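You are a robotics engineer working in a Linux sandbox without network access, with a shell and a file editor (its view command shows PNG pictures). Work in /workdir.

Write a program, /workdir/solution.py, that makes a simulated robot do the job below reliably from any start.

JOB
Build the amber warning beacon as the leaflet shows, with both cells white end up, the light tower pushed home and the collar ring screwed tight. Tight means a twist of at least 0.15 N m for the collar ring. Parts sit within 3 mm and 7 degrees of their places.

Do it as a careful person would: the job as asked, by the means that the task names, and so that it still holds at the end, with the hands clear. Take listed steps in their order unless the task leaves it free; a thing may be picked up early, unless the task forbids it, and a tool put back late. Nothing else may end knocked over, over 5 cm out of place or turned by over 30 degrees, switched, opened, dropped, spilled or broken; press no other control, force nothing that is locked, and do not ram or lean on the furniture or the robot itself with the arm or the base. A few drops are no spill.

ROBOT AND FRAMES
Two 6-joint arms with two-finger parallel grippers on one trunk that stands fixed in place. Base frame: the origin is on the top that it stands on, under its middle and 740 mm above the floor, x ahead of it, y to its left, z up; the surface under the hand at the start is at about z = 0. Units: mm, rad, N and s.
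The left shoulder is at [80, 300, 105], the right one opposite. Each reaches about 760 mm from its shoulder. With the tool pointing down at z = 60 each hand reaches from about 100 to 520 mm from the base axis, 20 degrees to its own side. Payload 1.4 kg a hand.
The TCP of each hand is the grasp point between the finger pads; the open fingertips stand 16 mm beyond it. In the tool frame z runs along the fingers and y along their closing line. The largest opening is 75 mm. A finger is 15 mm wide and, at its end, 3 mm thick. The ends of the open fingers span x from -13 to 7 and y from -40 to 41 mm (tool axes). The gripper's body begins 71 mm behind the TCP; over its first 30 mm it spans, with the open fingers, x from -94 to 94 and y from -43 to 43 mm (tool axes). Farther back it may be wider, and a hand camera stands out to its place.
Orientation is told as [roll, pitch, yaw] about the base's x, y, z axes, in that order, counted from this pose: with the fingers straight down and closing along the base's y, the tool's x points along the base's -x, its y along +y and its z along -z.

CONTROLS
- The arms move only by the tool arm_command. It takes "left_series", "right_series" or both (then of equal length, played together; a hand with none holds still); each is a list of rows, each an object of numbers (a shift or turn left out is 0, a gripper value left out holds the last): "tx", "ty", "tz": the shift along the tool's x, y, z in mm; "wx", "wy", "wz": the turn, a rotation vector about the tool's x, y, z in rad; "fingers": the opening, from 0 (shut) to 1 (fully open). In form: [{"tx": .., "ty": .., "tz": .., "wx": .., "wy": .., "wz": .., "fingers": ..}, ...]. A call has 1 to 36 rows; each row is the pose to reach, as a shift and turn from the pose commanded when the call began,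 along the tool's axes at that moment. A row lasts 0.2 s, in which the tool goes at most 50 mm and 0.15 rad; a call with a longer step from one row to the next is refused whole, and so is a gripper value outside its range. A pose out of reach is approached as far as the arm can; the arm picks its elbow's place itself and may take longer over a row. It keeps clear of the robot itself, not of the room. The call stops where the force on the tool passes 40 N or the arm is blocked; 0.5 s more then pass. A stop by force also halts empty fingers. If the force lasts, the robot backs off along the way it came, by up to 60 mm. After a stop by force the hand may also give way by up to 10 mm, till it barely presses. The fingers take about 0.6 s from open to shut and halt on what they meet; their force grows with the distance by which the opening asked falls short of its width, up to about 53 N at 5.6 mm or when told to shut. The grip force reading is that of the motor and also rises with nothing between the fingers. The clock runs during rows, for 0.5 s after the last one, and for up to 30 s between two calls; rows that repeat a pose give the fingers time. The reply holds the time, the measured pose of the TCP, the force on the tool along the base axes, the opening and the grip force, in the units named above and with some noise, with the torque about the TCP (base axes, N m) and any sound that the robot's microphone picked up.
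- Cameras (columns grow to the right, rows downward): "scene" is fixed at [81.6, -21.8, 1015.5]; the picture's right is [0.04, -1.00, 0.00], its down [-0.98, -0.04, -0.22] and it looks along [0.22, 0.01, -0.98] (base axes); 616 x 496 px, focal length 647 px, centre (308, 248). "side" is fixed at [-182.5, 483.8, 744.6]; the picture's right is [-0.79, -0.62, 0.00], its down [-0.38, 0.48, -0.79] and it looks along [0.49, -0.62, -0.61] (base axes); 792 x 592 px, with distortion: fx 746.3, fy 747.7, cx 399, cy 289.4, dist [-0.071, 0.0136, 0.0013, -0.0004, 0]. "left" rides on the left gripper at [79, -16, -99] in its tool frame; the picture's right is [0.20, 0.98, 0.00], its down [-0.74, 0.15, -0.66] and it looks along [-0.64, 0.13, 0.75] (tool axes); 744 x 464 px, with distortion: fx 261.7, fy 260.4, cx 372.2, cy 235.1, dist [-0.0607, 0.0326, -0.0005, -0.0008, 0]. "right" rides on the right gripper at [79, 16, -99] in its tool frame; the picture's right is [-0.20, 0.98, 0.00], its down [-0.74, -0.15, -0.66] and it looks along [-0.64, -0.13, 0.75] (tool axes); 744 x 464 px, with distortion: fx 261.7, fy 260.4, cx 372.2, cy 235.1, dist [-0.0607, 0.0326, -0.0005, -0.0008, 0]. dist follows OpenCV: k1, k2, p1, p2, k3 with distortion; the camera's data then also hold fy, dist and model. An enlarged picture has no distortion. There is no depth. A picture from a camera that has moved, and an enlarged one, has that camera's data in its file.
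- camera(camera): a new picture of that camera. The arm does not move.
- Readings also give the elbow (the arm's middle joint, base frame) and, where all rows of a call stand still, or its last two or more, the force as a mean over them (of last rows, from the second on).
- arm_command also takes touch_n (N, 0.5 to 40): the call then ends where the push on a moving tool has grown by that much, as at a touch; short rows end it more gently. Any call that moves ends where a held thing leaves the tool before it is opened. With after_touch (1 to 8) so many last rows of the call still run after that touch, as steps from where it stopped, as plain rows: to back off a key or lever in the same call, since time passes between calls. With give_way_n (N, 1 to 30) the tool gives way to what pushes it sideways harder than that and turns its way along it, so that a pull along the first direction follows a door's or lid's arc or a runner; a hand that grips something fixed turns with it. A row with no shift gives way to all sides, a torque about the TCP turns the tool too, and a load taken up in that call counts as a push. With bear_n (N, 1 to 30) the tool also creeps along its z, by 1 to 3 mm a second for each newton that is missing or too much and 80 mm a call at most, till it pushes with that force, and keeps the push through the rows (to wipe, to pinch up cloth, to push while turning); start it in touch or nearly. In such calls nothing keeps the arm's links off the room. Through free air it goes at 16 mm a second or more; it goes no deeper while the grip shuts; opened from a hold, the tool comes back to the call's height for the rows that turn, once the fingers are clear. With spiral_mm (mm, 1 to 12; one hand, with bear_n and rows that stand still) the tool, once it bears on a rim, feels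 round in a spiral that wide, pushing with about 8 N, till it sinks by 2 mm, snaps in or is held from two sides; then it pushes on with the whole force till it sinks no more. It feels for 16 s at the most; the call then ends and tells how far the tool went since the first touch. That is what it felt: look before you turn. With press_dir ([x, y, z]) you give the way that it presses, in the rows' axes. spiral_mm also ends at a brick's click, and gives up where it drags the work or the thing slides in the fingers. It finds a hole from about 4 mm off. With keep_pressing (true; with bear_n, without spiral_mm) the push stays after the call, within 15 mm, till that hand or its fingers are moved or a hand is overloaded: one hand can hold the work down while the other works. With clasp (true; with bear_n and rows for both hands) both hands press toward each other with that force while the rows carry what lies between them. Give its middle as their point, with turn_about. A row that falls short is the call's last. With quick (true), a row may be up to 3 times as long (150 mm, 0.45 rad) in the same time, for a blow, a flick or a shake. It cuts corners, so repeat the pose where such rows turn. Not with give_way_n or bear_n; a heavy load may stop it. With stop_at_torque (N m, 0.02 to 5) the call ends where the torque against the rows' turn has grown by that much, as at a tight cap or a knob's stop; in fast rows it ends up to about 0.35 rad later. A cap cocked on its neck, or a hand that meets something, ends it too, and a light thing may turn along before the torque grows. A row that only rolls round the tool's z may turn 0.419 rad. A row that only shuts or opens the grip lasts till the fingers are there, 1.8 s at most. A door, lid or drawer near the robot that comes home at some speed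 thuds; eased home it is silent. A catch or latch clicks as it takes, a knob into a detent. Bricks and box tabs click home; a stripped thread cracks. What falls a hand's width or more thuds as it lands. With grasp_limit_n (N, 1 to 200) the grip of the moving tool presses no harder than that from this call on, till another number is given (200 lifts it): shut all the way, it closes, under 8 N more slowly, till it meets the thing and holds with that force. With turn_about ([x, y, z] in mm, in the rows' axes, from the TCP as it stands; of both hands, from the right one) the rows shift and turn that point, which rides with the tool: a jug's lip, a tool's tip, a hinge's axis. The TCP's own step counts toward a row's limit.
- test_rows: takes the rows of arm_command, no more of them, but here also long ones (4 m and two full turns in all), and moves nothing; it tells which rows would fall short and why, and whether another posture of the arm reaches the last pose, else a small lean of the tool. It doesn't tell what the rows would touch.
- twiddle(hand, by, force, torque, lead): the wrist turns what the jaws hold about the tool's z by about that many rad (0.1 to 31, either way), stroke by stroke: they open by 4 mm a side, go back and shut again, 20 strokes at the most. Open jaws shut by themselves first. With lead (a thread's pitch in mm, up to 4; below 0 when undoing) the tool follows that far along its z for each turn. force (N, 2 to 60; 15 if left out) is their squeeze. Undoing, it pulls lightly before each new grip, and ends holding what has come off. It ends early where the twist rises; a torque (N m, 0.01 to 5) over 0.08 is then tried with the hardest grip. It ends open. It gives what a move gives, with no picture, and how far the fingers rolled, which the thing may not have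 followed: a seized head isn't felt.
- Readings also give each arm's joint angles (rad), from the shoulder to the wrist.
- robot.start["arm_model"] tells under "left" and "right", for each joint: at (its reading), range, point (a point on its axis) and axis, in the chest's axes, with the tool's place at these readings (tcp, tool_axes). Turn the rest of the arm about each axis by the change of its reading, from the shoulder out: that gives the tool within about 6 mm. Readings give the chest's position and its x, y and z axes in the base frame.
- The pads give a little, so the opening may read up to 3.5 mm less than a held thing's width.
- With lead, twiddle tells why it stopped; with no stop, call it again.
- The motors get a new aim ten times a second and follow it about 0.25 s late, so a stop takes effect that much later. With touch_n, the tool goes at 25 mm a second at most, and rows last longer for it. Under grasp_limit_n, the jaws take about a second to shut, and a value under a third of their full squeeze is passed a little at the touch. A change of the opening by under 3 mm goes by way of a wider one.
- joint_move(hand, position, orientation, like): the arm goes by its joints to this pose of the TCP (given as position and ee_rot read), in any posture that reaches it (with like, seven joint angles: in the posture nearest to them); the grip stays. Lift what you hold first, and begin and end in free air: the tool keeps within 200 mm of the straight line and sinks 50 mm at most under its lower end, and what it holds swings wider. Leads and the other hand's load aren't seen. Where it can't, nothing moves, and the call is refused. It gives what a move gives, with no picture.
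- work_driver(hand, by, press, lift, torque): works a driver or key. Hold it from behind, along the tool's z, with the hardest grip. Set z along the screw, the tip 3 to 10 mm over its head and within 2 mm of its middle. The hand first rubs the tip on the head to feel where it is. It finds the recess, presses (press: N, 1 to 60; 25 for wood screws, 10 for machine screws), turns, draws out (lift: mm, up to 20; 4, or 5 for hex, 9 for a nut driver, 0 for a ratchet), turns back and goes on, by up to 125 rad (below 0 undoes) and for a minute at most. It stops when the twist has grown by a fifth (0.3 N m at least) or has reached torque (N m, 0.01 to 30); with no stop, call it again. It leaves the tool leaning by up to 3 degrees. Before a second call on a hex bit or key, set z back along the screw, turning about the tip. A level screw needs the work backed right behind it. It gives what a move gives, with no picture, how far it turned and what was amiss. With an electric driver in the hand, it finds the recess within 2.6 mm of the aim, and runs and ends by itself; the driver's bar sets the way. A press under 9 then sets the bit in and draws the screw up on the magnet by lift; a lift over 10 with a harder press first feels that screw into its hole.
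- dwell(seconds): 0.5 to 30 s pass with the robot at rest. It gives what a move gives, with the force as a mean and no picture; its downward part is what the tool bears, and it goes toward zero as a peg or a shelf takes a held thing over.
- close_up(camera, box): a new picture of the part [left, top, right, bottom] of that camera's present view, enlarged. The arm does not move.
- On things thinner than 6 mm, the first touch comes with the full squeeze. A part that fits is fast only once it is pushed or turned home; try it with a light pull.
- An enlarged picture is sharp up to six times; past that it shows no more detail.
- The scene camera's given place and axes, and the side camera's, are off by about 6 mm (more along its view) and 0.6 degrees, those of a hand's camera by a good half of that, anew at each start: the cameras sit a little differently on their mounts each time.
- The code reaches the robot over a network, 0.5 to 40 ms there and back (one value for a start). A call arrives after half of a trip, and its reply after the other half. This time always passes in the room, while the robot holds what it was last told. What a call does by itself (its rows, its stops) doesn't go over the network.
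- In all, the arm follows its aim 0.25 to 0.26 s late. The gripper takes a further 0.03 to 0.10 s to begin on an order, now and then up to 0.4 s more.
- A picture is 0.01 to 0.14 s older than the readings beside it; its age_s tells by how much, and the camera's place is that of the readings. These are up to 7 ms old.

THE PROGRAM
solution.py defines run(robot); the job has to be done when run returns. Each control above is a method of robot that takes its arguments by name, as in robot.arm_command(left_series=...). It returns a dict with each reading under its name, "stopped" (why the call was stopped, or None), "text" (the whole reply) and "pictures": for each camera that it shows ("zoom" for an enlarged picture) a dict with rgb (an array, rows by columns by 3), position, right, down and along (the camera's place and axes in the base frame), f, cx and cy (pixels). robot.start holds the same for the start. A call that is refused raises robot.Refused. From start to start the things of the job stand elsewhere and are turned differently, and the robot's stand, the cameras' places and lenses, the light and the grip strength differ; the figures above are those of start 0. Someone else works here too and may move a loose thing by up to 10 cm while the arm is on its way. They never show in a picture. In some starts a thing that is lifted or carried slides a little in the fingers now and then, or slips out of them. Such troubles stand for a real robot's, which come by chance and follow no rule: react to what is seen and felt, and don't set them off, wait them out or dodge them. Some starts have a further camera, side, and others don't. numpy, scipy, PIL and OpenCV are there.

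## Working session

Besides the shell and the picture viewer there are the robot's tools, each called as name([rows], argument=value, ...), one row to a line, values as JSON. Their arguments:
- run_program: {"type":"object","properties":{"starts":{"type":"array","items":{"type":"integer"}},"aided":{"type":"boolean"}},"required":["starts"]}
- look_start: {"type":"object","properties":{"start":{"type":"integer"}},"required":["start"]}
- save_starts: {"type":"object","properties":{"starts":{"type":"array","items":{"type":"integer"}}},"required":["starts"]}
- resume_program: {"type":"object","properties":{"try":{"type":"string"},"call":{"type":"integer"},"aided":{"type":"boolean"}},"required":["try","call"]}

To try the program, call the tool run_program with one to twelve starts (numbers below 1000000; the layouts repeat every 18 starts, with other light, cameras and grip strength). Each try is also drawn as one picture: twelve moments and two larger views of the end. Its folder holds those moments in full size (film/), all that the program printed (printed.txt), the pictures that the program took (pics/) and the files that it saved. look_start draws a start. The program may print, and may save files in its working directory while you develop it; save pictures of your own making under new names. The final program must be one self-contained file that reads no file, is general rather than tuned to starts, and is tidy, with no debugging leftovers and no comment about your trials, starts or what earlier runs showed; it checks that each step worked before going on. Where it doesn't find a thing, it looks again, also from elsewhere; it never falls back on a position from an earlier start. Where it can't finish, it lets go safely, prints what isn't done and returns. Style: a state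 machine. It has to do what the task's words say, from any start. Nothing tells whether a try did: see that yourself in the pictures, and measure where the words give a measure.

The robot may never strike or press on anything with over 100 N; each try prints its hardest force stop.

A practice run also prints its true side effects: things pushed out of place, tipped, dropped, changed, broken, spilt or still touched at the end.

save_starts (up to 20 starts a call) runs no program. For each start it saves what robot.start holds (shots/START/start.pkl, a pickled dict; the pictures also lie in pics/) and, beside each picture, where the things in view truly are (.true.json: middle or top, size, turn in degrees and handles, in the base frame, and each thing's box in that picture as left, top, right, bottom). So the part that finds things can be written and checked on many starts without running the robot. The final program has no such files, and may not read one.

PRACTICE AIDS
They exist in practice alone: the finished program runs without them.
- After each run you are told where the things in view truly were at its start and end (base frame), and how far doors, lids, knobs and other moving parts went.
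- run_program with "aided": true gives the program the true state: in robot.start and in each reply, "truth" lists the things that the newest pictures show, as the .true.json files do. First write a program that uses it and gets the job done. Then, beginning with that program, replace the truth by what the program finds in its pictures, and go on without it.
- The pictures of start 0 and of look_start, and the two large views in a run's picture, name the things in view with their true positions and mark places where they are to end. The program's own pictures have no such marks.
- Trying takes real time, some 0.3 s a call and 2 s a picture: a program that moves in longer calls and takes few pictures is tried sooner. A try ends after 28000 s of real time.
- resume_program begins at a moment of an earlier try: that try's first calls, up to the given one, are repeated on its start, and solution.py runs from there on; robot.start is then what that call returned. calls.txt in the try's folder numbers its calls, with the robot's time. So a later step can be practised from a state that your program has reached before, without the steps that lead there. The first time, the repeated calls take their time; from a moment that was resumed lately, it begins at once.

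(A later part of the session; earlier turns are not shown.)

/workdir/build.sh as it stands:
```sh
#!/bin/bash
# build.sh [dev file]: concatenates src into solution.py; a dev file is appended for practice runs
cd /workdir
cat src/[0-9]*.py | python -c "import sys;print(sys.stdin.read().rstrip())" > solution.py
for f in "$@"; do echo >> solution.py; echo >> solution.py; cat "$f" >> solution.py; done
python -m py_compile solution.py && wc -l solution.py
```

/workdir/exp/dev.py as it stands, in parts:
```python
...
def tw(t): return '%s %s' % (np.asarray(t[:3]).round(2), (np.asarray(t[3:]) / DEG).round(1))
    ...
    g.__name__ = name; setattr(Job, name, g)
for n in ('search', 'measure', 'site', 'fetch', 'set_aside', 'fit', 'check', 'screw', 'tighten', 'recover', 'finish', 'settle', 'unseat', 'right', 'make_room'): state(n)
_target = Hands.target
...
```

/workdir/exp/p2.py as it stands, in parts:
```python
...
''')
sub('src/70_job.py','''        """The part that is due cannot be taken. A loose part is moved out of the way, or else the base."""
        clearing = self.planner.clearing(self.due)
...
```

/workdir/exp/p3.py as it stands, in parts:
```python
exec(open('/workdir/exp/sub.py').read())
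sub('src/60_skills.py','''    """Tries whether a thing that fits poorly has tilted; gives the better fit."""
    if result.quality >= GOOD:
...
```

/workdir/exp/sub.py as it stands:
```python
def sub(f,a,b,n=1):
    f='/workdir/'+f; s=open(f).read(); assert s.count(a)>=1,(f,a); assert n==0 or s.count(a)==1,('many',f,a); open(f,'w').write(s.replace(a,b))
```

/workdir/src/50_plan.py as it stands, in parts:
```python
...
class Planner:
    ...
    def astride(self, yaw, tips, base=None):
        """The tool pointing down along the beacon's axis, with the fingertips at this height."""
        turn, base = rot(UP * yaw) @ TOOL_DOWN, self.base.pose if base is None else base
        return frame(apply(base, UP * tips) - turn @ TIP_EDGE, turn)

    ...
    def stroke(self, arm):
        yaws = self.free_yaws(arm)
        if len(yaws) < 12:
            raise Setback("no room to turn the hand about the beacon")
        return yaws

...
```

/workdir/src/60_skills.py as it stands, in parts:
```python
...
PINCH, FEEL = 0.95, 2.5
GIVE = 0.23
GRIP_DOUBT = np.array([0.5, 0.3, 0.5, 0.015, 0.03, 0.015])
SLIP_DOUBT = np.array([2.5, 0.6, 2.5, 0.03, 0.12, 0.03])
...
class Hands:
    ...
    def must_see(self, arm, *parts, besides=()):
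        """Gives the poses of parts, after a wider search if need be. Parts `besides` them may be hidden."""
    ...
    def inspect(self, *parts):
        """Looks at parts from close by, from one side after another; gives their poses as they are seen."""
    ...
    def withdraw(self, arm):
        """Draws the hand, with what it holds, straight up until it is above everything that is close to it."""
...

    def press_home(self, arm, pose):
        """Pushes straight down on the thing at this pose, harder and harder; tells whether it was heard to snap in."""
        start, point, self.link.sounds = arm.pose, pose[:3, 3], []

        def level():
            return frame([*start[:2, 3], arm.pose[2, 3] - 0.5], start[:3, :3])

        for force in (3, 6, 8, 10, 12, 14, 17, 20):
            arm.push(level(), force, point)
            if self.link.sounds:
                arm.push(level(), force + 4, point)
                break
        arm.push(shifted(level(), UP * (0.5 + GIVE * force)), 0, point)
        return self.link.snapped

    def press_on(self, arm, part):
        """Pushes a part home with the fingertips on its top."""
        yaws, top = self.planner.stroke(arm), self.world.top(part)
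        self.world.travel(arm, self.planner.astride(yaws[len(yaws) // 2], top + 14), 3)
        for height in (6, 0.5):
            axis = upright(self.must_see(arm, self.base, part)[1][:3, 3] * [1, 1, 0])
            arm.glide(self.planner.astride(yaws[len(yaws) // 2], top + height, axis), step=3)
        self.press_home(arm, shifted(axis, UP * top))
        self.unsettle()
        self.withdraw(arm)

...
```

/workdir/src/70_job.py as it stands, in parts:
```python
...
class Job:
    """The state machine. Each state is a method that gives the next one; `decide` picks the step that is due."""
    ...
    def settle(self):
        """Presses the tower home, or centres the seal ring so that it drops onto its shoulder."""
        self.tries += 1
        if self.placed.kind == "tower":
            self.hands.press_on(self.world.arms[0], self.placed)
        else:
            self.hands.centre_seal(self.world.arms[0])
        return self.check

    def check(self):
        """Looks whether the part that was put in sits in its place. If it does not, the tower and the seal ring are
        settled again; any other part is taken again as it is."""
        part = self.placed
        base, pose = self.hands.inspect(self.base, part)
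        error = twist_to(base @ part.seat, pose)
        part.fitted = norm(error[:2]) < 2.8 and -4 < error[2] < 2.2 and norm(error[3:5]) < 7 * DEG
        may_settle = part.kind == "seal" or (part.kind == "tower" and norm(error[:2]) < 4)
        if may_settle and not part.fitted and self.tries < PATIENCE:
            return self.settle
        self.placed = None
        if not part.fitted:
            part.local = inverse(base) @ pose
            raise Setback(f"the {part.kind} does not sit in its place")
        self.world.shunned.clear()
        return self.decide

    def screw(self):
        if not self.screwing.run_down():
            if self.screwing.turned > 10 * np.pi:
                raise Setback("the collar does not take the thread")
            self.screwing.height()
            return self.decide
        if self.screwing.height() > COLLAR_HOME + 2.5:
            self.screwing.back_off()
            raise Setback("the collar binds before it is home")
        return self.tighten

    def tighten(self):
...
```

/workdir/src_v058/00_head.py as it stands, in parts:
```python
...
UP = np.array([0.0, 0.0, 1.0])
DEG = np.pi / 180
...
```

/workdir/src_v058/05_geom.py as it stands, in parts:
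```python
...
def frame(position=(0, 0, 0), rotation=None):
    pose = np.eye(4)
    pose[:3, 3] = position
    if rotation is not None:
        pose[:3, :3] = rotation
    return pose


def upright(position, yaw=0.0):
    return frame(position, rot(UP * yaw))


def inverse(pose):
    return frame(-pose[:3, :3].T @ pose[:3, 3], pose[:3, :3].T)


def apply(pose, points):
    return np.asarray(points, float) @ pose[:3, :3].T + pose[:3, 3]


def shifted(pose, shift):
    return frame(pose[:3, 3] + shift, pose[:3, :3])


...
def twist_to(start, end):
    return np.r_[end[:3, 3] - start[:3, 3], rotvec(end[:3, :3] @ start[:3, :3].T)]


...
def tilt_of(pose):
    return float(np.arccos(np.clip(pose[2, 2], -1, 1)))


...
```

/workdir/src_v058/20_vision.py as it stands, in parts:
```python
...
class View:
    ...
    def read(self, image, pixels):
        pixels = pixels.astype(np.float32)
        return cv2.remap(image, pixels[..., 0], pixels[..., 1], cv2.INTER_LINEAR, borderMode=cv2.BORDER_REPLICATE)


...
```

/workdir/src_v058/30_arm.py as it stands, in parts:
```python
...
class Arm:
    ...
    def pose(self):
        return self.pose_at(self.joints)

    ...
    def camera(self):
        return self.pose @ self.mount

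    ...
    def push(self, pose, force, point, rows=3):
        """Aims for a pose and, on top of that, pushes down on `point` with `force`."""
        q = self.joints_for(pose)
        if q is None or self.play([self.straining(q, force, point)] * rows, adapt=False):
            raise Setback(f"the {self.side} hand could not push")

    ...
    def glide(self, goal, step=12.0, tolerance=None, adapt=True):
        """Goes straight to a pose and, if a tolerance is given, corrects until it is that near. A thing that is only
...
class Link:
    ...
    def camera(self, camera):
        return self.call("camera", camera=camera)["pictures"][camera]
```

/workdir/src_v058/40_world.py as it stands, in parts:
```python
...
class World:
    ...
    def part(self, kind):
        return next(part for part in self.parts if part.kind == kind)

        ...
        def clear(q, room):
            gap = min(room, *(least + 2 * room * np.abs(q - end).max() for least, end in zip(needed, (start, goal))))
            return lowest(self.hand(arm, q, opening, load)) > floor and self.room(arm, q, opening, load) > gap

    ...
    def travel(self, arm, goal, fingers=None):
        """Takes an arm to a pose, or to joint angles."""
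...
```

```bash
cd /workdir && ls runs/058_start182/state_3[2-5]*; grep 'STATE 3[2-5]' runs/058_start182/log.txt; cat > exp/r3.py <<'E'
RESUME='/workdir/runs/058_start182/state_341.pkl'
def decide(self):
    H=self.hands; arm=self.world.arms[0]; tower=self.world.part('tower')
    def report(tag):
        b,t=H.inspect(self.base,tower); e=twist_to(b@tower.seat,t); H.link.camera('right')
        print(tag,tw(e),[(o['name'],o.get('middle'),o.get('size'),{k:v for k,v in o.items() if k not in('name','middle','size','box')}) for o in DEV['truth'] if o['name'] in('beacon base','light tower','round flasher board')])
    report('before')
    yaws, top = self.planner.stroke(arm), self.world.top(tower)
    self.world.travel(arm, self.planner.astride(yaws[len(yaws) // 2], top + 14), 3)
    for height in (6, 0.5):
        axis = upright(H.must_see(arm, self.base)[0][:3, 3] * [1, 1, 0])
        arm.glide(self.planner.astride(yaws[len(yaws) // 2], top + height, axis), step=3)
    start=arm.pose
    for f in (2,3): arm.push(frame([*start[:2, 3], arm.pose[2, 3] - 0.7], start[:3, :3]), f, apply(axis,UP*top))
    H.withdraw(arm)
    report('after')
Job.decide=decide
E
./build.sh exp/dev.py exp/r3.py
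```

```text
runs/058_start182/state_339.pkl
runs/058_start182/state_341.pkl
runs/058_start182/state_357.pkl
[339 531s] STATE 339 check
[341 534s] STATE 341 fetch
[357 550s] STATE 357 fit
2727 solution.py
```

resume_program(try="058_start182", call=341, aided=true)

```text
start 182: the program ran to its end; ended at 548 s after 14 calls; force stops 0; side effects: none; picture: runs/061_start182/film.png
truly, at the start (base frame, mm): beacon base middle [307.0, -328.0, 37.0], turned -73.0 degrees; blue cell middle [472.0, -148.0, 14.0], turned 168.0 degrees; blue cell middle [145.0, -485.0, 14.0], turned -76.0 degrees; round flasher board middle [353.0, -83.0, 6.0], turned -21.0 degrees; seal ring middle [296.0, -224.0, 27.0], turned 85.0 degrees; amber lens middle [265.0, -416.0, 31.0], turned 176.0 degrees; light tower middle [384.0, -449.0, 7.0], turned 46.0 degrees; collar ring middle [192.0, -312.0, 10.0], turned -55.0 degrees; parts holder middle [334.0, -228.0, 15.0], turned -95.0 degrees; red lens middle [388.0, 160.0, 22.0], turned -94.0 degrees; light bar base middle [273.0, 205.0, 16.0], turned -90.0 degrees; leaflet middle [539.0, -443.0, 133.0], turned -94.0 degrees; leaflet middle [617.0, 205.0, 133.0], turned -90.0 degrees; flasher board middle [416.0, 64.0, 21.0], turned -90.0 degrees; flasher board middle [372.0, 64.0, 21.0], turned -90.0 degrees; parts holder middle [393.0, 40.0, 10.0], turned -90.0 degrees
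truly, at the end (base frame, mm): beacon base middle [307.0, -330.0, 37.0], turned -157.0 degrees; blue cell middle [298.0, -334.0, 52.0], turned 138.0 degrees; round flasher board middle [307.0, -331.0, 72.0], turned -157.0 degrees; seal ring middle [307.0, -331.0, 48.0], turned 60.0 degrees; amber lens middle [265.0, -416.0, 31.0], turned 176.0 degrees; light tower middle [307.0, -331.0, 86.0], turned 23.0 degrees; collar ring middle [192.0, -312.0, 10.0], turned -55.0 degrees; parts holder middle [334.0, -228.0, 15.0], turned -95.0 degrees; light bar base middle [273.0, 205.0, 16.0], turned -90.0 degrees; leaflet middle [539.0, -443.0, 133.0], turned -94.0 degrees; red lens middle [388.0, 160.0, 22.0], turned -94.0 degrees; flasher board middle [372.0, 16.0, 21.0], turned -90.0 degrees; speaker middle [273.0, 40.0, 9.0], turned 90.0 degrees; flasher board middle [416.0, 16.0, 21.0], turned -90.0 degrees; flasher board middle [372.0, 64.0, 21.0], turned -90.0 degrees; parts holder middle [393.0, 40.0, 10.0], turned -90.0 degrees
before [-1.82 -0.42  0.43] [ 2.7 -3.4  0.4] [('beacon base', None, [59.0, 59.0, 74.0], {'centre': [307.0, -330.0, 37.0], 'yaw': -157.0, 'tilt': 0, 'foot_top_z': [0.0, 74.0]}), ('round flasher board', None, [36.0, 36.0, 12.0], {'centre': [306.0, -331.0, 72.0], 'yaw': -157.0, 'tilt': 5, 'foot_top_z': [65.0, 80.0]}), ('light tower', None, [13.0, 13.0, 32.0], {'centre': [305.0, -331.0, 86.0], 'yaw': 23.0, 'tilt': 5, 'foot_top_z': [69.0, 102.0]})]
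after [-0.93 -0.14  0.72] [0.5 0.6 1.1] [('beacon base', None, [59.0, 59.0, 74.0], {'centre': [307.0, -330.0, 37.0], 'yaw': -157.0, 'tilt': 0, 'foot_top_z': [0.0, 74.0]}), ('round flasher board', None, [36.0, 36.0, 12.0], {'centre': [307.0, -331.0, 72.0], 'yaw': -157.0, 'tilt': 0, 'foot_top_z': [66.0, 78.0]}), ('light tower', None, [13.0, 13.0, 32.0], {'centre': [307.0, -331.0, 86.0], 'yaw': 23.0, 'tilt': 0, 'foot_top_z': [70.0, 102.0]})]
```

```bash
cd /workdir && cat > exp/p4.py <<'E'
exec(open('/workdir/exp/sub.py').read())
sub('src/60_skills.py','''    def press_home(self, arm, pose):
        """Pushes straight down on the thing at this pose, harder and harder; tells whether it was heard to snap in."""
''','''    def press_home(self, arm, pose, forces=SNAP_FORCES):
        """Pushes straight down on the thing at this pose, harder and harder; tells whether it was heard to snap in."""
''')
sub('src/60_skills.py','''        for force in (3, 6, 8, 10, 12, 14, 17, 20):
''','''        for force in forces:
''')
sub('src/60_skills.py','''    def press_on(self, arm, part):
        """Pushes a part home with the fingertips on its top."""
''','''    def press_on(self, arm, part, forces):
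        """Pushes a part down with the fingertips on its top."""
''')
sub('src/60_skills.py','''        self.press_home(arm, shifted(axis, UP * top))
''','''        self.press_home(arm, shifted(axis, UP * top), forces)
''')
sub('src/60_skills.py','''GIVE = 0.23
''','''GIVE, SNAP_FORCES, LEVEL_FORCES = 0.23, (3, 6, 8, 10, 12, 14, 17, 20), (2, 3)
''')
sub('src/70_job.py','''self.hands.press_on(self.world.arms[0], self.placed)''','''self.hands.press_on(self.world.arms[0], self.placed, SNAP_FORCES)''')
sub('src/70_job.py','''        self.world.shunned.clear()
        return self.decide
''','''        self.world.shunned.clear()
        self.tries = 0
        return self.level if part.kind == "seal" else self.decide

    def level(self):
        """The seal ring may have rocked the board on its posts in passing; a touch on the tower sets it level again."""
        tower = self.world.part("tower")
        base, pose = self.hands.inspect(self.base, tower)
        if tilt_of(inverse(base) @ pose) < 2.5 * DEG or self.tries == 2:
            return self.decide
        self.tries += 1
        self.hands.press_on(self.world.arms[0], tower, LEVEL_FORCES)
        return self.level
''')
E
python exp/p4.py; sed -i "s/'right', 'make_room'): state(n)/'right', 'make_room', 'level'): state(n)/" exp/dev.py; ./build.sh exp/dev.py; rm -rf src_v062; cp -r src src_v062
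```

```text
2719 solution.py
```

run_program(starts=[194,195,196,197,198,199,200,201,202,203,204,205])

```text
start 194: the program ran to its end; ended at 812 s after 552 calls; force stops 0; side effects: none; picture: runs/062_start194/film.png
truly, at the start (base frame, mm): beacon base middle [180.0, -46.0, 37.0], turned -17.0 degrees; blue cell middle [241.0, 136.0, 14.0], turned -138.0 degrees; blue cell middle [112.0, -105.0, 14.0], turned 39.0 degrees; round flasher board middle [274.0, -252.0, 6.0], turned 29.0 degrees; seal ring middle [295.0, 59.0, 27.0], turned 86.0 degrees; amber lens middle [285.0, -97.0, 31.0], turned 45.0 degrees; light tower middle [211.0, -145.0, 7.0], turned 119.0 degrees; collar ring middle [302.0, -324.0, 10.0], turned 94.0 degrees; flasher board middle [416.0, 314.0, 21.0], turned -90.0 degrees; flasher board middle [416.0, 266.0, 21.0], turned -90.0 degrees; flasher board middle [372.0, 314.0, 21.0], turned -90.0 degrees; flasher board middle [372.0, 266.0, 21.0], turned -90.0 degrees; parts holder middle [393.0, 290.0, 10.0], turned -90.0 degrees; red lens middle [388.0, 410.0, 22.0], turned -94.0 degrees; speaker middle [273.0, 290.0, 9.0], turned 90.0 degrees; leaflet middle [528.0, -152.0, 133.0], turned -90.0 degrees
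truly, at the end (base frame, mm): beacon base middle [212.0, -52.0, 37.0], turned 4.0 degrees; blue cell middle [203.0, -54.0, 52.0], turned -32.0 degrees; blue cell middle [221.0, -52.0, 52.0], turned -4.0 degrees; round flasher board middle [212.0, -53.0, 72.0], turned -175.0 degrees; seal ring middle [212.0, -53.0, 48.0], turned -26.0 degrees; amber lens middle [212.0, -53.0, 81.0], turned 35.0 degrees; light tower middle [212.0, -53.0, 86.0], turned -175.0 degrees; collar ring middle [212.0, -52.0, 46.0], turned 118.0 degrees; light bar base middle [273.0, 455.0, 16.0], turned -90.0 degrees; speaker middle [273.0, 290.0, 9.0], turned 90.0 degrees; flasher board middle [372.0, 314.0, 21.0], turned -90.0 degrees; red lens middle [388.0, 410.0, 22.0], turned -94.0 degrees; flasher board middle [372.0, 266.0, 21.0], turned -90.0 degrees; parts holder middle [393.0, 290.0, 10.0], turned -90.0 degrees; flasher board middle [416.0, 314.0, 21.0], turned -90.0 degrees; flasher board middle [416.0, 266.0, 21.0], turned -90.0 degrees
The beacon is built.

start 195: the program ran to its end; ended at 865 s after 547 calls; force stops 0; side effects: none; picture: runs/062_start195/film.png
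truly, at the start (base frame, mm): beacon base middle [379.0, -192.0, 37.0], turned -159.0 degrees; blue cell middle [216.0, -198.0, 14.0], turned 101.0 degrees; blue cell middle [406.0, -298.0, 14.0], turned 81.0 degrees; round flasher board middle [228.0, -321.0, 6.0], turned 79.0 degrees; seal ring middle [302.0, -61.0, 27.0], turned 89.0 degrees; amber lens middle [93.0, -119.0, 31.0], turned -28.0 degrees; light tower middle [237.0, -254.0, 7.0], turned -122.0 degrees; collar ring middle [332.0, -364.0, 10.0], turned -103.0 degrees; red lens middle [388.0, 310.0, 22.0], turned -94.0 degrees; flasher board middle [416.0, 214.0, 21.0], turned -90.0 degrees; flasher board middle [372.0, 214.0, 21.0], turned -90.0 degrees; parts holder middle [393.0, 190.0, 10.0], turned -90.0 degrees; flasher board middle [416.0, 166.0, 21.0], turned -90.0 degrees; flasher board middle [372.0, 166.0, 21.0], turned -90.0 degrees; light bar base middle [273.0, 355.0, 16.0], turned -90.0 degrees; speaker middle [273.0, 190.0, 9.0], turned 90.0 degrees
truly, at the end (base frame, mm): beacon base middle [281.0, -205.0, 37.0], turned 113.0 degrees; round flasher board middle [281.0, -205.0, 72.0], turned 113.0 degrees; amber lens middle [281.0, -205.0, 81.0], turned -113.0 degrees; light tower middle [281.0, -206.0, 86.0], turned 113.0 degrees; collar ring middle [281.0, -205.0, 46.0], turned -30.0 degrees; light bar base middle [273.0, 355.0, 16.0], turned -90.0 degrees; parts holder middle [340.0, -62.0, 15.0], turned -91.0 degrees; red lens middle [388.0, 310.0, 22.0], turned -94.0 degrees; speaker middle [273.0, 190.0, 9.0], turned 90.0 degrees; flasher board middle [372.0, 214.0, 21.0], turned -90.0 degrees; flasher board middle [416.0, 214.0, 21.0], turned -90.0 degrees; flasher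 board middle [372.0, 166.0, 21.0], turned -90.0 degrees; parts holder middle [393.0, 190.0, 10.0], turned -90.0 degrees; flasher board middle [416.0, 166.0, 21.0], turned -90.0 degrees; leaflet middle [553.0, -111.0, 133.0], turned -87.0 degrees; leaflet middle [617.0, 355.0, 133.0], turned -90.0 degrees
fetch: the tower is not where it was expected
measure: the tower is not where it was expected
fit: the collar cannot be brought over its seat as it is held
The beacon is built.

start 196: the program ran to its end; ended at 894 s after 639 calls; force stops 0; side effects: none; picture: runs/062_start196/film.png
truly, at the start (base frame, mm): beacon base middle [252.0, -111.0, 37.0], turned -102.0 degrees; blue cell middle [335.0, 82.0, 8.0], turned -8.0 degrees; blue cell middle [340.0, -141.0, 14.0], turned -78.0 degrees; round flasher board middle [250.0, -210.0, 6.0], turned 80.0 degrees; seal ring middle [223.0, 40.0, 27.0], turned 78.0 degrees; amber lens middle [446.0, -78.0, 31.0], turned 156.0 degrees; light tower middle [220.0, -295.0, 7.0], turned -95.0 degrees; collar ring middle [440.0, -202.0, 10.0], turned -113.0 degrees; flasher board middle [416.0, 264.0, 21.0], turned -90.0 degrees; flasher board middle [372.0, 264.0, 21.0], turned -90.0 degrees; red lens middle [388.0, 360.0, 22.0], turned -94.0 degrees; parts holder middle [393.0, 240.0, 10.0], turned -90.0 degrees; flasher board middle [416.0, 216.0, 21.0], turned -90.0 degrees; flasher board middle [372.0, 216.0, 21.0], turned -90.0 degrees; speaker middle [273.0, 240.0, 9.0], turned 90.0 degrees; light bar base middle [273.0, 405.0, 16.0], turned -90.0 degrees
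truly, at the end (base frame, mm): beacon base middle [247.0, -116.0, 37.0], turned -161.0 degrees; blue cell middle [255.0, -113.0, 52.0], turned 47.0 degrees; blue cell middle [238.0, -118.0, 52.0], turned -161.0 degrees; round flasher board middle [246.0, -116.0, 72.0], turned 19.0 degrees; seal ring middle [247.0, -116.0, 48.0], turned 52.0 degrees; amber lens middle [246.0, -115.0, 81.0], turned 121.0 degrees; light tower middle [245.0, -116.0, 86.0], turned 19.0 degrees; collar ring middle [247.0, -116.0, 46.0], turned 147.0 degrees; light bar base middle [273.0, 405.0, 16.0], turned -90.0 degrees; speaker middle [273.0, 240.0, 9.0], turned 90.0 degrees; red lens middle [388.0, 360.0, 22.0], turned -94.0 degrees; flasher board middle [372.0, 264.0, 21.0], turned -90.0 degrees; flasher board middle [372.0, 216.0, 21.0], turned -90.0 degrees; flasher board middle [416.0, 264.0, 21.0], turned -90.0 degrees; parts holder middle [393.0, 240.0, 10.0], turned -90.0 degrees; flasher board middle [416.0, 216.0, 21.0], turned -90.0 degrees
fit: the cell does not go in
The beacon is built.

start 197: the program ran to its end; ended at 729 s after 477 calls; force stops 0; side effects: none; picture: runs/062_start197/film.png
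truly, at the start (base frame, mm): beacon base middle [159.0, -75.0, 37.0], turned 41.0 degrees; blue cell middle [337.0, 121.0, 14.0], turned -29.0 degrees; blue cell middle [302.0, -81.0, 14.0], turned 11.0 degrees; round flasher board middle [129.0, -171.0, 6.0], turned 140.0 degrees; seal ring middle [178.0, 57.0, 27.0], turned 102.0 degrees; amber lens middle [284.0, -286.0, 31.0], turned -70.0 degrees; light tower middle [378.0, -113.0, 7.0], turned 8.0 degrees; collar ring middle [303.0, -153.0, 10.0], turned 117.0 degrees; flasher board middle [366.0, 314.0, 21.0], turned -90.0 degrees; flasher board middle [366.0, 266.0, 21.0], turned -90.0 degrees; parts holder middle [343.0, 290.0, 10.0], turned -90.0 degrees; flasher board middle [322.0, 314.0, 21.0], turned -90.0 degrees; flasher board middle [322.0, 266.0, 21.0], turned -90.0 degrees; red lens middle [338.0, 410.0, 22.0], turned -94.0 degrees; leaflet middle [547.0, -203.0, 133.0], turned -89.0 degrees; speaker middle [223.0, 290.0, 9.0], turned 90.0 degrees
truly, at the end (base frame, mm): beacon base middle [161.0, -76.0, 37.0], turned 18.0 degrees; blue cell middle [170.0, -73.0, 52.0], turned -39.0 degrees; blue cell middle [152.0, -79.0, 52.0], turned 14.0 degrees; round flasher board middle [161.0, -76.0, 72.0], turned -162.0 degrees; seal ring middle [160.0, -76.0, 48.0], turned 60.0 degrees; amber lens middle [160.0, -76.0, 81.0], turned -35.0 degrees; light tower middle [161.0, -76.0, 86.0], turned -162.0 degrees; collar ring middle [161.0, -76.0, 46.0], turned 123.0 degrees; light bar base middle [223.0, 455.0, 16.0], turned -90.0 degrees; speaker middle [223.0, 290.0, 9.0], turned 90.0 degrees; red lens middle [338.0, 410.0, 22.0], turned -94.0 degrees; flasher board middle [322.0, 314.0, 21.0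], turned -90.0 degrees; flasher board middle [322.0, 266.0, 21.0], turned -90.0 degrees; flasher board middle [366.0, 314.0, 21.0], turned -90.0 degrees; parts holder middle [343.0, 290.0, 10.0], turned -90.0 degrees; flasher board middle [366.0, 266.0, 21.0], turned -90.0 degrees
fetch: the tower is not where it was expected
fetch: the tower is not where it was expected
The beacon is built.

start 198: the program ran to its end; ended at 927 s after 595 calls; force stops 0; side effects: none; picture: runs/062_start198/film.png
truly, at the start (base frame, mm): beacon base middle [424.0, -110.0, 37.0], turned 5.0 degrees; blue cell middle [445.0, -30.0, 14.0], turned -137.0 degrees; blue cell middle [162.0, -1.0, 14.0], turned 59.0 degrees; round flasher board middle [424.0, 112.0, 6.0], turned -21.0 degrees; seal ring middle [268.0, 46.0, 27.0], turned 92.0 degrees; amber lens middle [313.0, -100.0, 31.0], turned 10.0 degrees; light tower middle [394.0, -206.0, 7.0], turned 144.0 degrees; collar ring middle [260.0, -204.0, 10.0], turned -178.0 degrees; flasher board middle [416.0, 314.0, 21.0], turned -90.0 degrees; flasher board middle [372.0, 314.0, 21.0], turned -90.0 degrees; flasher board middle [416.0, 266.0, 21.0], turned -90.0 degrees; flasher board middle [372.0, 266.0, 21.0], turned -90.0 degrees; parts holder middle [393.0, 290.0, 10.0], turned -90.0 degrees; red lens middle [388.0, 410.0, 22.0], turned -94.0 degrees; speaker middle [273.0, 290.0, 9.0], turned 90.0 degrees; light bar base middle [273.0, 455.0, 16.0], turned -90.0 degrees
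truly, at the end (base frame, mm): beacon base middle [335.0, -178.0, 37.0], turned -66.0 degrees; blue cell middle [338.0, -186.0, 52.0], turned -108.0 degrees; blue cell middle [330.0, -170.0, 52.0], turned -108.0 degrees; round flasher board middle [334.0, -178.0, 72.0], turned -65.0 degrees; seal ring middle [334.0, -178.0, 48.0], turned -45.0 degrees; amber lens middle [334.0, -178.0, 81.0], turned -66.0 degrees; light tower middle [334.0, -178.0, 86.0], turned -65.0 degrees; collar ring middle [335.0, -178.0, 46.0], turned -8.0 degrees; light bar base middle [273.0, 455.0, 16.0], turned -90.0 degrees; speaker middle [273.0, 290.0, 9.0], turned 90.0 degrees; red lens middle [388.0, 410.0, 22.0], turned -94.0 degrees; flasher board middle [372.0, 314.0, 21.0], turned -90.0 degrees; parts holder middle [306.0, 47.0, 15.0], turned -88.0 degrees; flasher board middle [372.0, 266.0, 21.0], turned -90.0 degrees; parts holder middle [393.0, 290.0, 10.0], turned -90.0 degrees; flasher board middle [416.0, 314.0, 21.0], turned -90.0 degrees
fetch: the fingers are not round the board
fit: the board is not where it was expected
fit: the board is not where it was expected
fetch: the right arm did not get there: stopped in row 8 (right hand): the held thing left the tool; the commanded pose is now the measured one
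The beacon is built.

start 199: the program ran to its end; ended at 867 s after 524 calls; force stops 0; side effects: none; picture: runs/062_start199/film.png
truly, at the start (base frame, mm): beacon base middle [350.0, -79.0, 37.0], turned -96.0 degrees; blue cell middle [337.0, 73.0, 14.0], turned 13.0 degrees; blue cell middle [76.0, -56.0, 14.0], turned 52.0 degrees; round flasher board middle [205.0, -156.0, 6.0], turned 84.0 degrees; seal ring middle [187.0, -19.0, 27.0], turned 90.0 degrees; amber lens middle [351.0, -281.0, 31.0], turned 155.0 degrees; light tower middle [138.0, -224.0, 7.0], turned 155.0 degrees; collar ring middle [196.0, -319.0, 10.0], turned -163.0 degrees; flasher board middle [316.0, 264.0, 21.0], turned -90.0 degrees; flasher board middle [316.0, 216.0, 21.0], turned -90.0 degrees; red lens middle [288.0, 360.0, 22.0], turned -94.0 degrees; parts holder middle [293.0, 240.0, 10.0], turned -90.0 degrees; leaflet middle [517.0, 405.0, 133.0], turned -90.0 degrees; flasher board middle [272.0, 264.0, 21.0], turned -90.0 degrees; flasher board middle [272.0, 216.0, 21.0], turned -90.0 degrees; leaflet middle [525.0, -171.0, 133.0], turned -91.0 degrees
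truly, at the end (base frame, mm): beacon base middle [295.0, -126.0, 37.0], turned 124.0 degrees; blue cell middle [290.0, -119.0, 52.0], turned 76.0 degrees; blue cell middle [301.0, -134.0, 52.0], turned 7.0 degrees; round flasher board middle [296.0, -127.0, 72.0], turned 125.0 degrees; seal ring middle [296.0, -126.0, 48.0], turned 5.0 degrees; amber lens middle [296.0, -126.0, 81.0], turned 20.0 degrees; light tower middle [296.0, -127.0, 86.0], turned 125.0 degrees; collar ring middle [295.0, -126.0, 46.0], turned -139.0 degrees; light bar base middle [173.0, 405.0, 16.0], turned -90.0 degrees; red lens middle [288.0, 360.0, 22.0], turned -94.0 degrees; flasher board middle [272.0, 264.0, 21.0], turned -90.0 degrees; speaker middle [173.0, 240.0, 9.0], turned 90.0 degrees; flasher board middle [316.0, 264.0, 21.0], turned -90.0 degrees; parts holder middle [293.0, 240.0, 10.0], turned -90.0 degrees; flasher board middle [272.0, 216.0, 21.0], turned -90.0 degrees; flasher board middle [316.0, 216.0, 21.0], turned -90.0 degrees
fetch: the left arm did not get there: it fell short
fit: the lens cannot be brought over its seat as it is held
The beacon is built.

start 200: the program ran to its end; ended at 180 s after 104 calls; force stops 0; side effects: none; picture: runs/062_start200/film.png
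truly, at the start (base frame, mm): beacon base middle [307.0, -328.0, 37.0], turned -73.0 degrees; blue cell middle [472.0, -148.0, 14.0], turned 168.0 degrees; blue cell middle [145.0, -485.0, 14.0], turned -76.0 degrees; round flasher board middle [353.0, -83.0, 6.0], turned -21.0 degrees; seal ring middle [296.0, -224.0, 27.0], turned 85.0 degrees; amber lens middle [265.0, -416.0, 31.0], turned 176.0 degrees; light tower middle [384.0, -449.0, 7.0], turned 46.0 degrees; collar ring middle [192.0, -312.0, 10.0], turned -55.0 degrees; parts holder middle [334.0, -228.0, 15.0], turned -95.0 degrees; red lens middle [388.0, 160.0, 22.0], turned -94.0 degrees; light bar base middle [273.0, 205.0, 16.0], turned -90.0 degrees; leaflet middle [539.0, -443.0, 133.0], turned -94.0 degrees; leaflet middle [617.0, 205.0, 133.0], turned -90.0 degrees; flasher board middle [416.0, 64.0, 21.0], turned -90.0 degrees; flasher board middle [372.0, 64.0, 21.0], turned -90.0 degrees; parts holder middle [393.0, 40.0, 10.0], turned -90.0 degrees
truly, at the end (base frame, mm): beacon base middle [307.0, -328.0, 37.0], turned -73.0 degrees; blue cell middle [472.0, -148.0, 14.0], turned 168.0 degrees; blue cell middle [145.0, -485.0, 14.0], turned -76.0 degrees; round flasher board middle [353.0, -83.0, 6.0], turned -21.0 degrees; seal ring middle [296.0, -224.0, 27.0], turned 85.0 degrees; amber lens middle [265.0, -416.0, 31.0], turned 176.0 degrees; light tower middle [399.0, -500.0, 7.0], turned 46.0 degrees; collar ring middle [192.0, -312.0, 10.0], turned -55.0 degrees; speaker middle [273.0, 40.0, 9.0], turned 90.0 degrees; parts holder middle [334.0, -228.0, 15.0], turned -95.0 degrees; flasher board middle [372.0, 16.0, 21.0], turned -90.0 degrees; light bar base middle [273.0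, 205.0, 16.0], turned -90.0 degrees; flasher board middle [372.0, 64.0, 21.0], turned -90.0 degrees; flasher board middle [416.0, 16.0, 21.0], turned -90.0 degrees; parts holder middle [393.0, 40.0, 10.0], turned -90.0 degrees; flasher board middle [416.0, 64.0, 21.0], turned -90.0 degrees
measure: the right hand's camera does not make out the fingers
measure: the right hand's camera does not make out the fingers
measure: the tower is not where it was expected
measure: the tower is not where it was expected
measure: the right hand's camera does not make out the fingers
measure: the right hand's camera does not make out the fingers
Not done: fitting the cell, fitting the cell, fitting the board, fitting the tower, fitting the seal, fitting the lens, fitting the collar, tightening the collar

start 201: the program ran to its end; ended at 802 s after 562 calls; force stops 0; side effects: none; picture: runs/062_start201/film.png
truly, at the start (base frame, mm): beacon base middle [328.0, -146.0, 37.0], turned 92.0 degrees; blue cell middle [370.0, 102.0, 14.0], turned -176.0 degrees; blue cell middle [244.0, -148.0, 14.0], turned 56.0 degrees; round flasher board middle [199.0, -70.0, 6.0], turned -158.0 degrees; seal ring middle [159.0, 39.0, 27.0], turned 87.0 degrees; amber lens middle [269.0, -263.0, 31.0], turned -176.0 degrees; light tower middle [283.0, -77.0, 7.0], turned 19.0 degrees; collar ring middle [380.0, -62.0, 10.0], turned -4.0 degrees; flasher board middle [416.0, 314.0, 21.0], turned -90.0 degrees; flasher board middle [372.0, 314.0, 21.0], turned -90.0 degrees; flasher board middle [416.0, 266.0, 21.0], turned -90.0 degrees; flasher board middle [372.0, 266.0, 21.0], turned -90.0 degrees; parts holder middle [393.0, 290.0, 10.0], turned -90.0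 degrees; red lens middle [388.0, 410.0, 22.0], turned -94.0 degrees; speaker middle [273.0, 290.0, 9.0], turned 90.0 degrees; light bar base middle [273.0, 455.0, 16.0], turned -90.0 degrees
truly, at the end (base frame, mm): beacon base middle [311.0, -158.0, 37.0], turned 30.0 degrees; blue cell middle [319.0, -153.0, 52.0], turned 130.0 degrees; blue cell middle [303.0, -162.0, 52.0], turned -65.0 degrees; round flasher board middle [311.0, -158.0, 72.0], turned 29.0 degrees; seal ring middle [311.0, -157.0, 48.0], turned 54.0 degrees; amber lens middle [311.0, -158.0, 81.0], turned 172.0 degrees; light tower middle [311.0, -158.0, 86.0], turned 29.0 degrees; collar ring middle [311.0, -158.0, 46.0], turned -46.0 degrees; light bar base middle [273.0, 455.0, 16.0], turned -90.0 degrees; speaker middle [273.0, 290.0, 9.0], turned 90.0 degrees; parts holder middle [197.0, 37.0, 15.0], turned -93.0 degrees; flasher board middle [372.0, 314.0, 21.0], turned -90.0 degrees; red lens middle [388.0, 410.0, 22.0], turned -94.0 degrees; flasher board middle [372.0, 266.0, 21.0], turned -90.0 degrees; parts holder middle [393.0, 290.0, 10.0], turned -90.0 degrees; flasher board middle [416.0, 314.0, 21.0], turned -90.0 degrees
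unseat: the seal has not come off its boss
The beacon is built.

start 202: the program ran to its end; ended at 844 s after 586 calls; force stops 0; side effects: none; picture: runs/062_start202/film.png
truly, at the start (base frame, mm): beacon base middle [288.0, -390.0, 37.0], turned 137.0 degrees; blue cell middle [388.0, -288.0, 14.0], turned -95.0 degrees; blue cell middle [441.0, -200.0, 14.0], turned -22.0 degrees; round flasher board middle [126.0, -475.0, 6.0], turned -49.0 degrees; seal ring middle [176.0, -189.0, 27.0], turned 79.0 degrees; amber lens middle [438.0, -446.0, 31.0], turned -165.0 degrees; light tower middle [205.0, -394.0, 7.0], turned -16.0 degrees; collar ring middle [382.0, -347.0, 10.0], turned 13.0 degrees; red lens middle [388.0, 160.0, 22.0], turned -94.0 degrees; light bar base middle [273.0, 205.0, 16.0], turned -90.0 degrees; leaflet middle [627.0, -333.0, 133.0], turned -87.0 degrees; leaflet middle [617.0, 205.0, 133.0], turned -90.0 degrees; parts holder middle [213.0, -196.0, 15.0], turned -101.0 degrees; flasher board middle [416.0, 64.0, 21.0], turned -90.0 degrees; flasher board middle [372.0, 64.0, 21.0], turned -90.0 degrees; parts holder middle [393.0, 40.0, 10.0], turned -90.0 degrees
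truly, at the end (base frame, mm): beacon base middle [283.0, -390.0, 37.0], turned 110.0 degrees; blue cell middle [286.0, -399.0, 52.0], turned -131.0 degrees; blue cell middle [280.0, -381.0, 52.0], turned -61.0 degrees; round flasher board middle [283.0, -389.0, 72.0], turned 110.0 degrees; seal ring middle [283.0, -390.0, 48.0], turned -18.0 degrees; amber lens middle [284.0, -390.0, 81.0], turned 152.0 degrees; light tower middle [283.0, -388.0, 86.0], turned 110.0 degrees; collar ring middle [283.0, -390.0, 46.0], turned -35.0 degrees; parts holder middle [213.0, -196.0, 15.0], turned -101.0 degrees; speaker middle [273.0, 40.0, 9.0], turned 90.0 degrees; flasher board middle [372.0, 16.0, 21.0], turned -90.0 degrees; light bar base middle [273.0, 205.0, 16.0], turned -90.0 degrees; flasher board middle [372.0, 64.0, 21.0], turned -90.0 degrees; flasher board middle [416.0, 16.0, 21.0], turned -90.0 degrees; parts holder middle [393.0, 40.0, 10.0], turned -90.0 degrees; flasher board middle [416.0, 64.0, 21.0], turned -90.0 degrees
fit: the right arm did not get there: stopped in row 23 (right hand): the held thing left the tool; the commanded pose is now the measured one
unseat: the seal has not come off its boss
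The beacon is built.

start 203: the program ran to its end; ended at 758 s after 520 calls; force stops 0; side effects: none; picture: runs/062_start203/film.png
truly, at the start (base frame, mm): beacon base middle [360.0, -301.0, 37.0], turned -58.0 degrees; blue cell middle [356.0, 126.0, 14.0], turned -164.0 degrees; blue cell middle [248.0, -204.0, 14.0], turned -22.0 degrees; round flasher board middle [191.0, -325.0, 6.0], turned 57.0 degrees; seal ring middle [272.0, -75.0, 27.0], turned 74.0 degrees; amber lens middle [259.0, 49.0, 31.0], turned 130.0 degrees; light tower middle [302.0, -203.0, 7.0], turned -177.0 degrees; collar ring middle [167.0, -23.0, 10.0], turned -59.0 degrees; flasher board middle [416.0, 264.0, 21.0], turned -90.0 degrees; flasher board middle [372.0, 264.0, 21.0], turned -90.0 degrees; red lens middle [388.0, 360.0, 22.0], turned -94.0 degrees; parts holder middle [393.0, 240.0, 10.0], turned -90.0 degrees; flasher board middle [416.0, 216.0, 21.0], turned -90.0 degrees; flasher board middle [372.0, 216.0, 21.0], turned -90.0 degrees; speaker middle [273.0, 240.0, 9.0], turned 90.0 degrees; light bar base middle [273.0, 405.0, 16.0], turned -90.0 degrees
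truly, at the end (base frame, mm): beacon base middle [344.0, -277.0, 37.0], turned 121.0 degrees; blue cell middle [348.0, -285.0, 52.0], turned 51.0 degrees; blue cell middle [339.0, -269.0, 52.0], turned 180.0 degrees; round flasher board middle [344.0, -278.0, 72.0], turned -59.0 degrees; seal ring middle [344.0, -278.0, 48.0], turned -50.0 degrees; amber lens middle [344.0, -277.0, 81.0], turned -2.0 degrees; light tower middle [344.0, -278.0, 86.0], turned -59.0 degrees; collar ring middle [344.0, -277.0, 46.0], turned 125.0 degrees; light bar base middle [273.0, 405.0, 16.0], turned -90.0 degrees; parts holder middle [308.0, -86.0, 15.0], turned -106.0 degrees; speaker middle [273.0, 240.0, 9.0], turned 90.0 degrees; red lens middle [388.0, 360.0, 22.0], turned -94.0 degrees; flasher board middle [372.0, 264.0, 21.0], turned -90.0 degrees; flasher board middle [372.0, 216.0, 21.0], turned -90.0 degrees; flasher board middle [416.0, 264.0, 21.0], turned -90.0 degrees; parts holder middle [393.0, 240.0, 10.0], turned -90.0 degrees
The beacon is built.

start 204: the program ran to its end; ended at 794 s after 513 calls; force stops 0; side effects: none; picture: runs/062_start204/film.png
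truly, at the start (base frame, mm): beacon base middle [459.0, -239.0, 37.0], turned 70.0 degrees; blue cell middle [398.0, -25.0, 14.0], turned -90.0 degrees; blue cell middle [162.0, -396.0, 14.0], turned 36.0 degrees; round flasher board middle [353.0, -192.0, 6.0], turned -152.0 degrees; seal ring middle [198.0, -135.0, 27.0], turned 57.0 degrees; amber lens middle [466.0, -353.0, 31.0], turned -1.0 degrees; light tower middle [361.0, -98.0, 7.0], turned 37.0 degrees; collar ring middle [266.0, -402.0, 10.0], turned -126.0 degrees; red lens middle [388.0, 260.0, 22.0], turned -94.0 degrees; light bar base middle [273.0, 305.0, 16.0], turned -90.0 degrees; flasher board middle [416.0, 164.0, 21.0], turned -90.0 degrees; flasher board middle [372.0, 164.0, 21.0], turned -90.0 degrees; parts holder middle [393.0, 140.0, 10.0], turned -90.0 degrees; flasher board middle [416.0, 116.0, 21.0], turned -90.0 degrees; flasher board middle [372.0, 116.0, 21.0], turned -90.0 degrees; leaflet middle [617.0, 305.0, 133.0], turned -90.0 degrees
truly, at the end (base frame, mm): beacon base middle [371.0, -277.0, 37.0], turned -26.0 degrees; amber lens middle [371.0, -277.0, 81.0], turned 79.0 degrees; collar ring middle [371.0, -277.0, 46.0], turned -163.0 degrees; parts holder middle [229.0, -155.0, 15.0], turned -123.0 degrees; light bar base middle [273.0, 305.0, 16.0], turned -90.0 degrees; red lens middle [388.0, 260.0, 22.0], turned -94.0 degrees; speaker middle [273.0, 140.0, 9.0], turned 90.0 degrees; flasher board middle [372.0, 116.0, 21.0], turned -90.0 degrees; flasher board middle [372.0, 164.0, 21.0], turned -90.0 degrees; flasher board middle [416.0, 116.0, 21.0], turned -90.0 degrees; parts holder middle [393.0, 140.0, 10.0], turned -90.0 degrees; flasher board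 middle [416.0, 164.0, 21.0], turned -90.0 degrees; leaflet middle [617.0, 305.0, 133.0], turned -90.0 degrees; leaflet middle [627.0, -245.0, 133.0], turned -88.0 degrees
measure: the lens is not where it was expected
fit: the lens cannot be brought over its seat as it is held
The beacon is built.

start 205: the program ran to its end; ended at 784 s after 515 calls; force stops 0; side effects: none; picture: runs/062_start205/film.png
truly, at the start (base frame, mm): beacon base middle [420.0, -118.0, 37.0], turned -35.0 degrees; blue cell middle [96.0, 18.0, 14.0], turned -34.0 degrees; blue cell middle [225.0, -133.0, 14.0], turned 63.0 degrees; round flasher board middle [321.0, -121.0, 6.0], turned -158.0 degrees; seal ring middle [170.0, -31.0, 27.0], turned 101.0 degrees; amber lens middle [203.0, -269.0, 31.0], turned -96.0 degrees; light tower middle [269.0, -338.0, 7.0], turned -91.0 degrees; collar ring middle [291.0, -274.0, 10.0], turned -41.0 degrees; flasher board middle [416.0, 264.0, 21.0], turned -90.0 degrees; flasher board middle [372.0, 264.0, 21.0], turned -90.0 degrees; red lens middle [388.0, 360.0, 22.0], turned -94.0 degrees; parts holder middle [393.0, 240.0, 10.0], turned -90.0 degrees; flasher board middle [416.0, 216.0, 21.0], turned -90.0 degrees; flasher board middle [372.0, 216.0, 21.0], turned -90.0 degrees; speaker middle [273.0, 240.0, 9.0], turned 90.0 degrees; light bar base middle [273.0, 405.0, 16.0], turned -90.0 degrees
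truly, at the end (base frame, mm): beacon base middle [255.0, -184.0, 37.0], turned -151.0 degrees; blue cell middle [247.0, -188.0, 52.0], turned -166.0 degrees; blue cell middle [263.0, -180.0, 52.0], turned 48.0 degrees; round flasher board middle [255.0, -184.0, 72.0], turned 28.0 degrees; seal ring middle [255.0, -184.0, 48.0], turned 78.0 degrees; amber lens middle [255.0, -184.0, 81.0], turned -85.0 degrees; light tower middle [255.0, -184.0, 86.0], turned 28.0 degrees; collar ring middle [255.0, -184.0, 46.0], turned -53.0 degrees; light bar base middle [273.0, 405.0, 16.0], turned -90.0 degrees; speaker middle [273.0, 240.0, 9.0], turned 90.0 degrees; red lens middle [388.0, 360.0, 22.0], turned -94.0 degrees; flasher board middle [372.0, 264.0, 21.0], turned -90.0 degrees; flasher board middle [372.0, 216.0, 21.0], turned -90.0 degrees; flasher board middle [416.0, 264.0, 21.0], turned -90.0 degrees; parts holder middle [393.0, 240.0, 10.0], turned -90.0 degrees; flasher board middle [416.0, 216.0, 21.0], turned -90.0 degrees
unseat: the seal has not come off its boss
The beacon is built.
```

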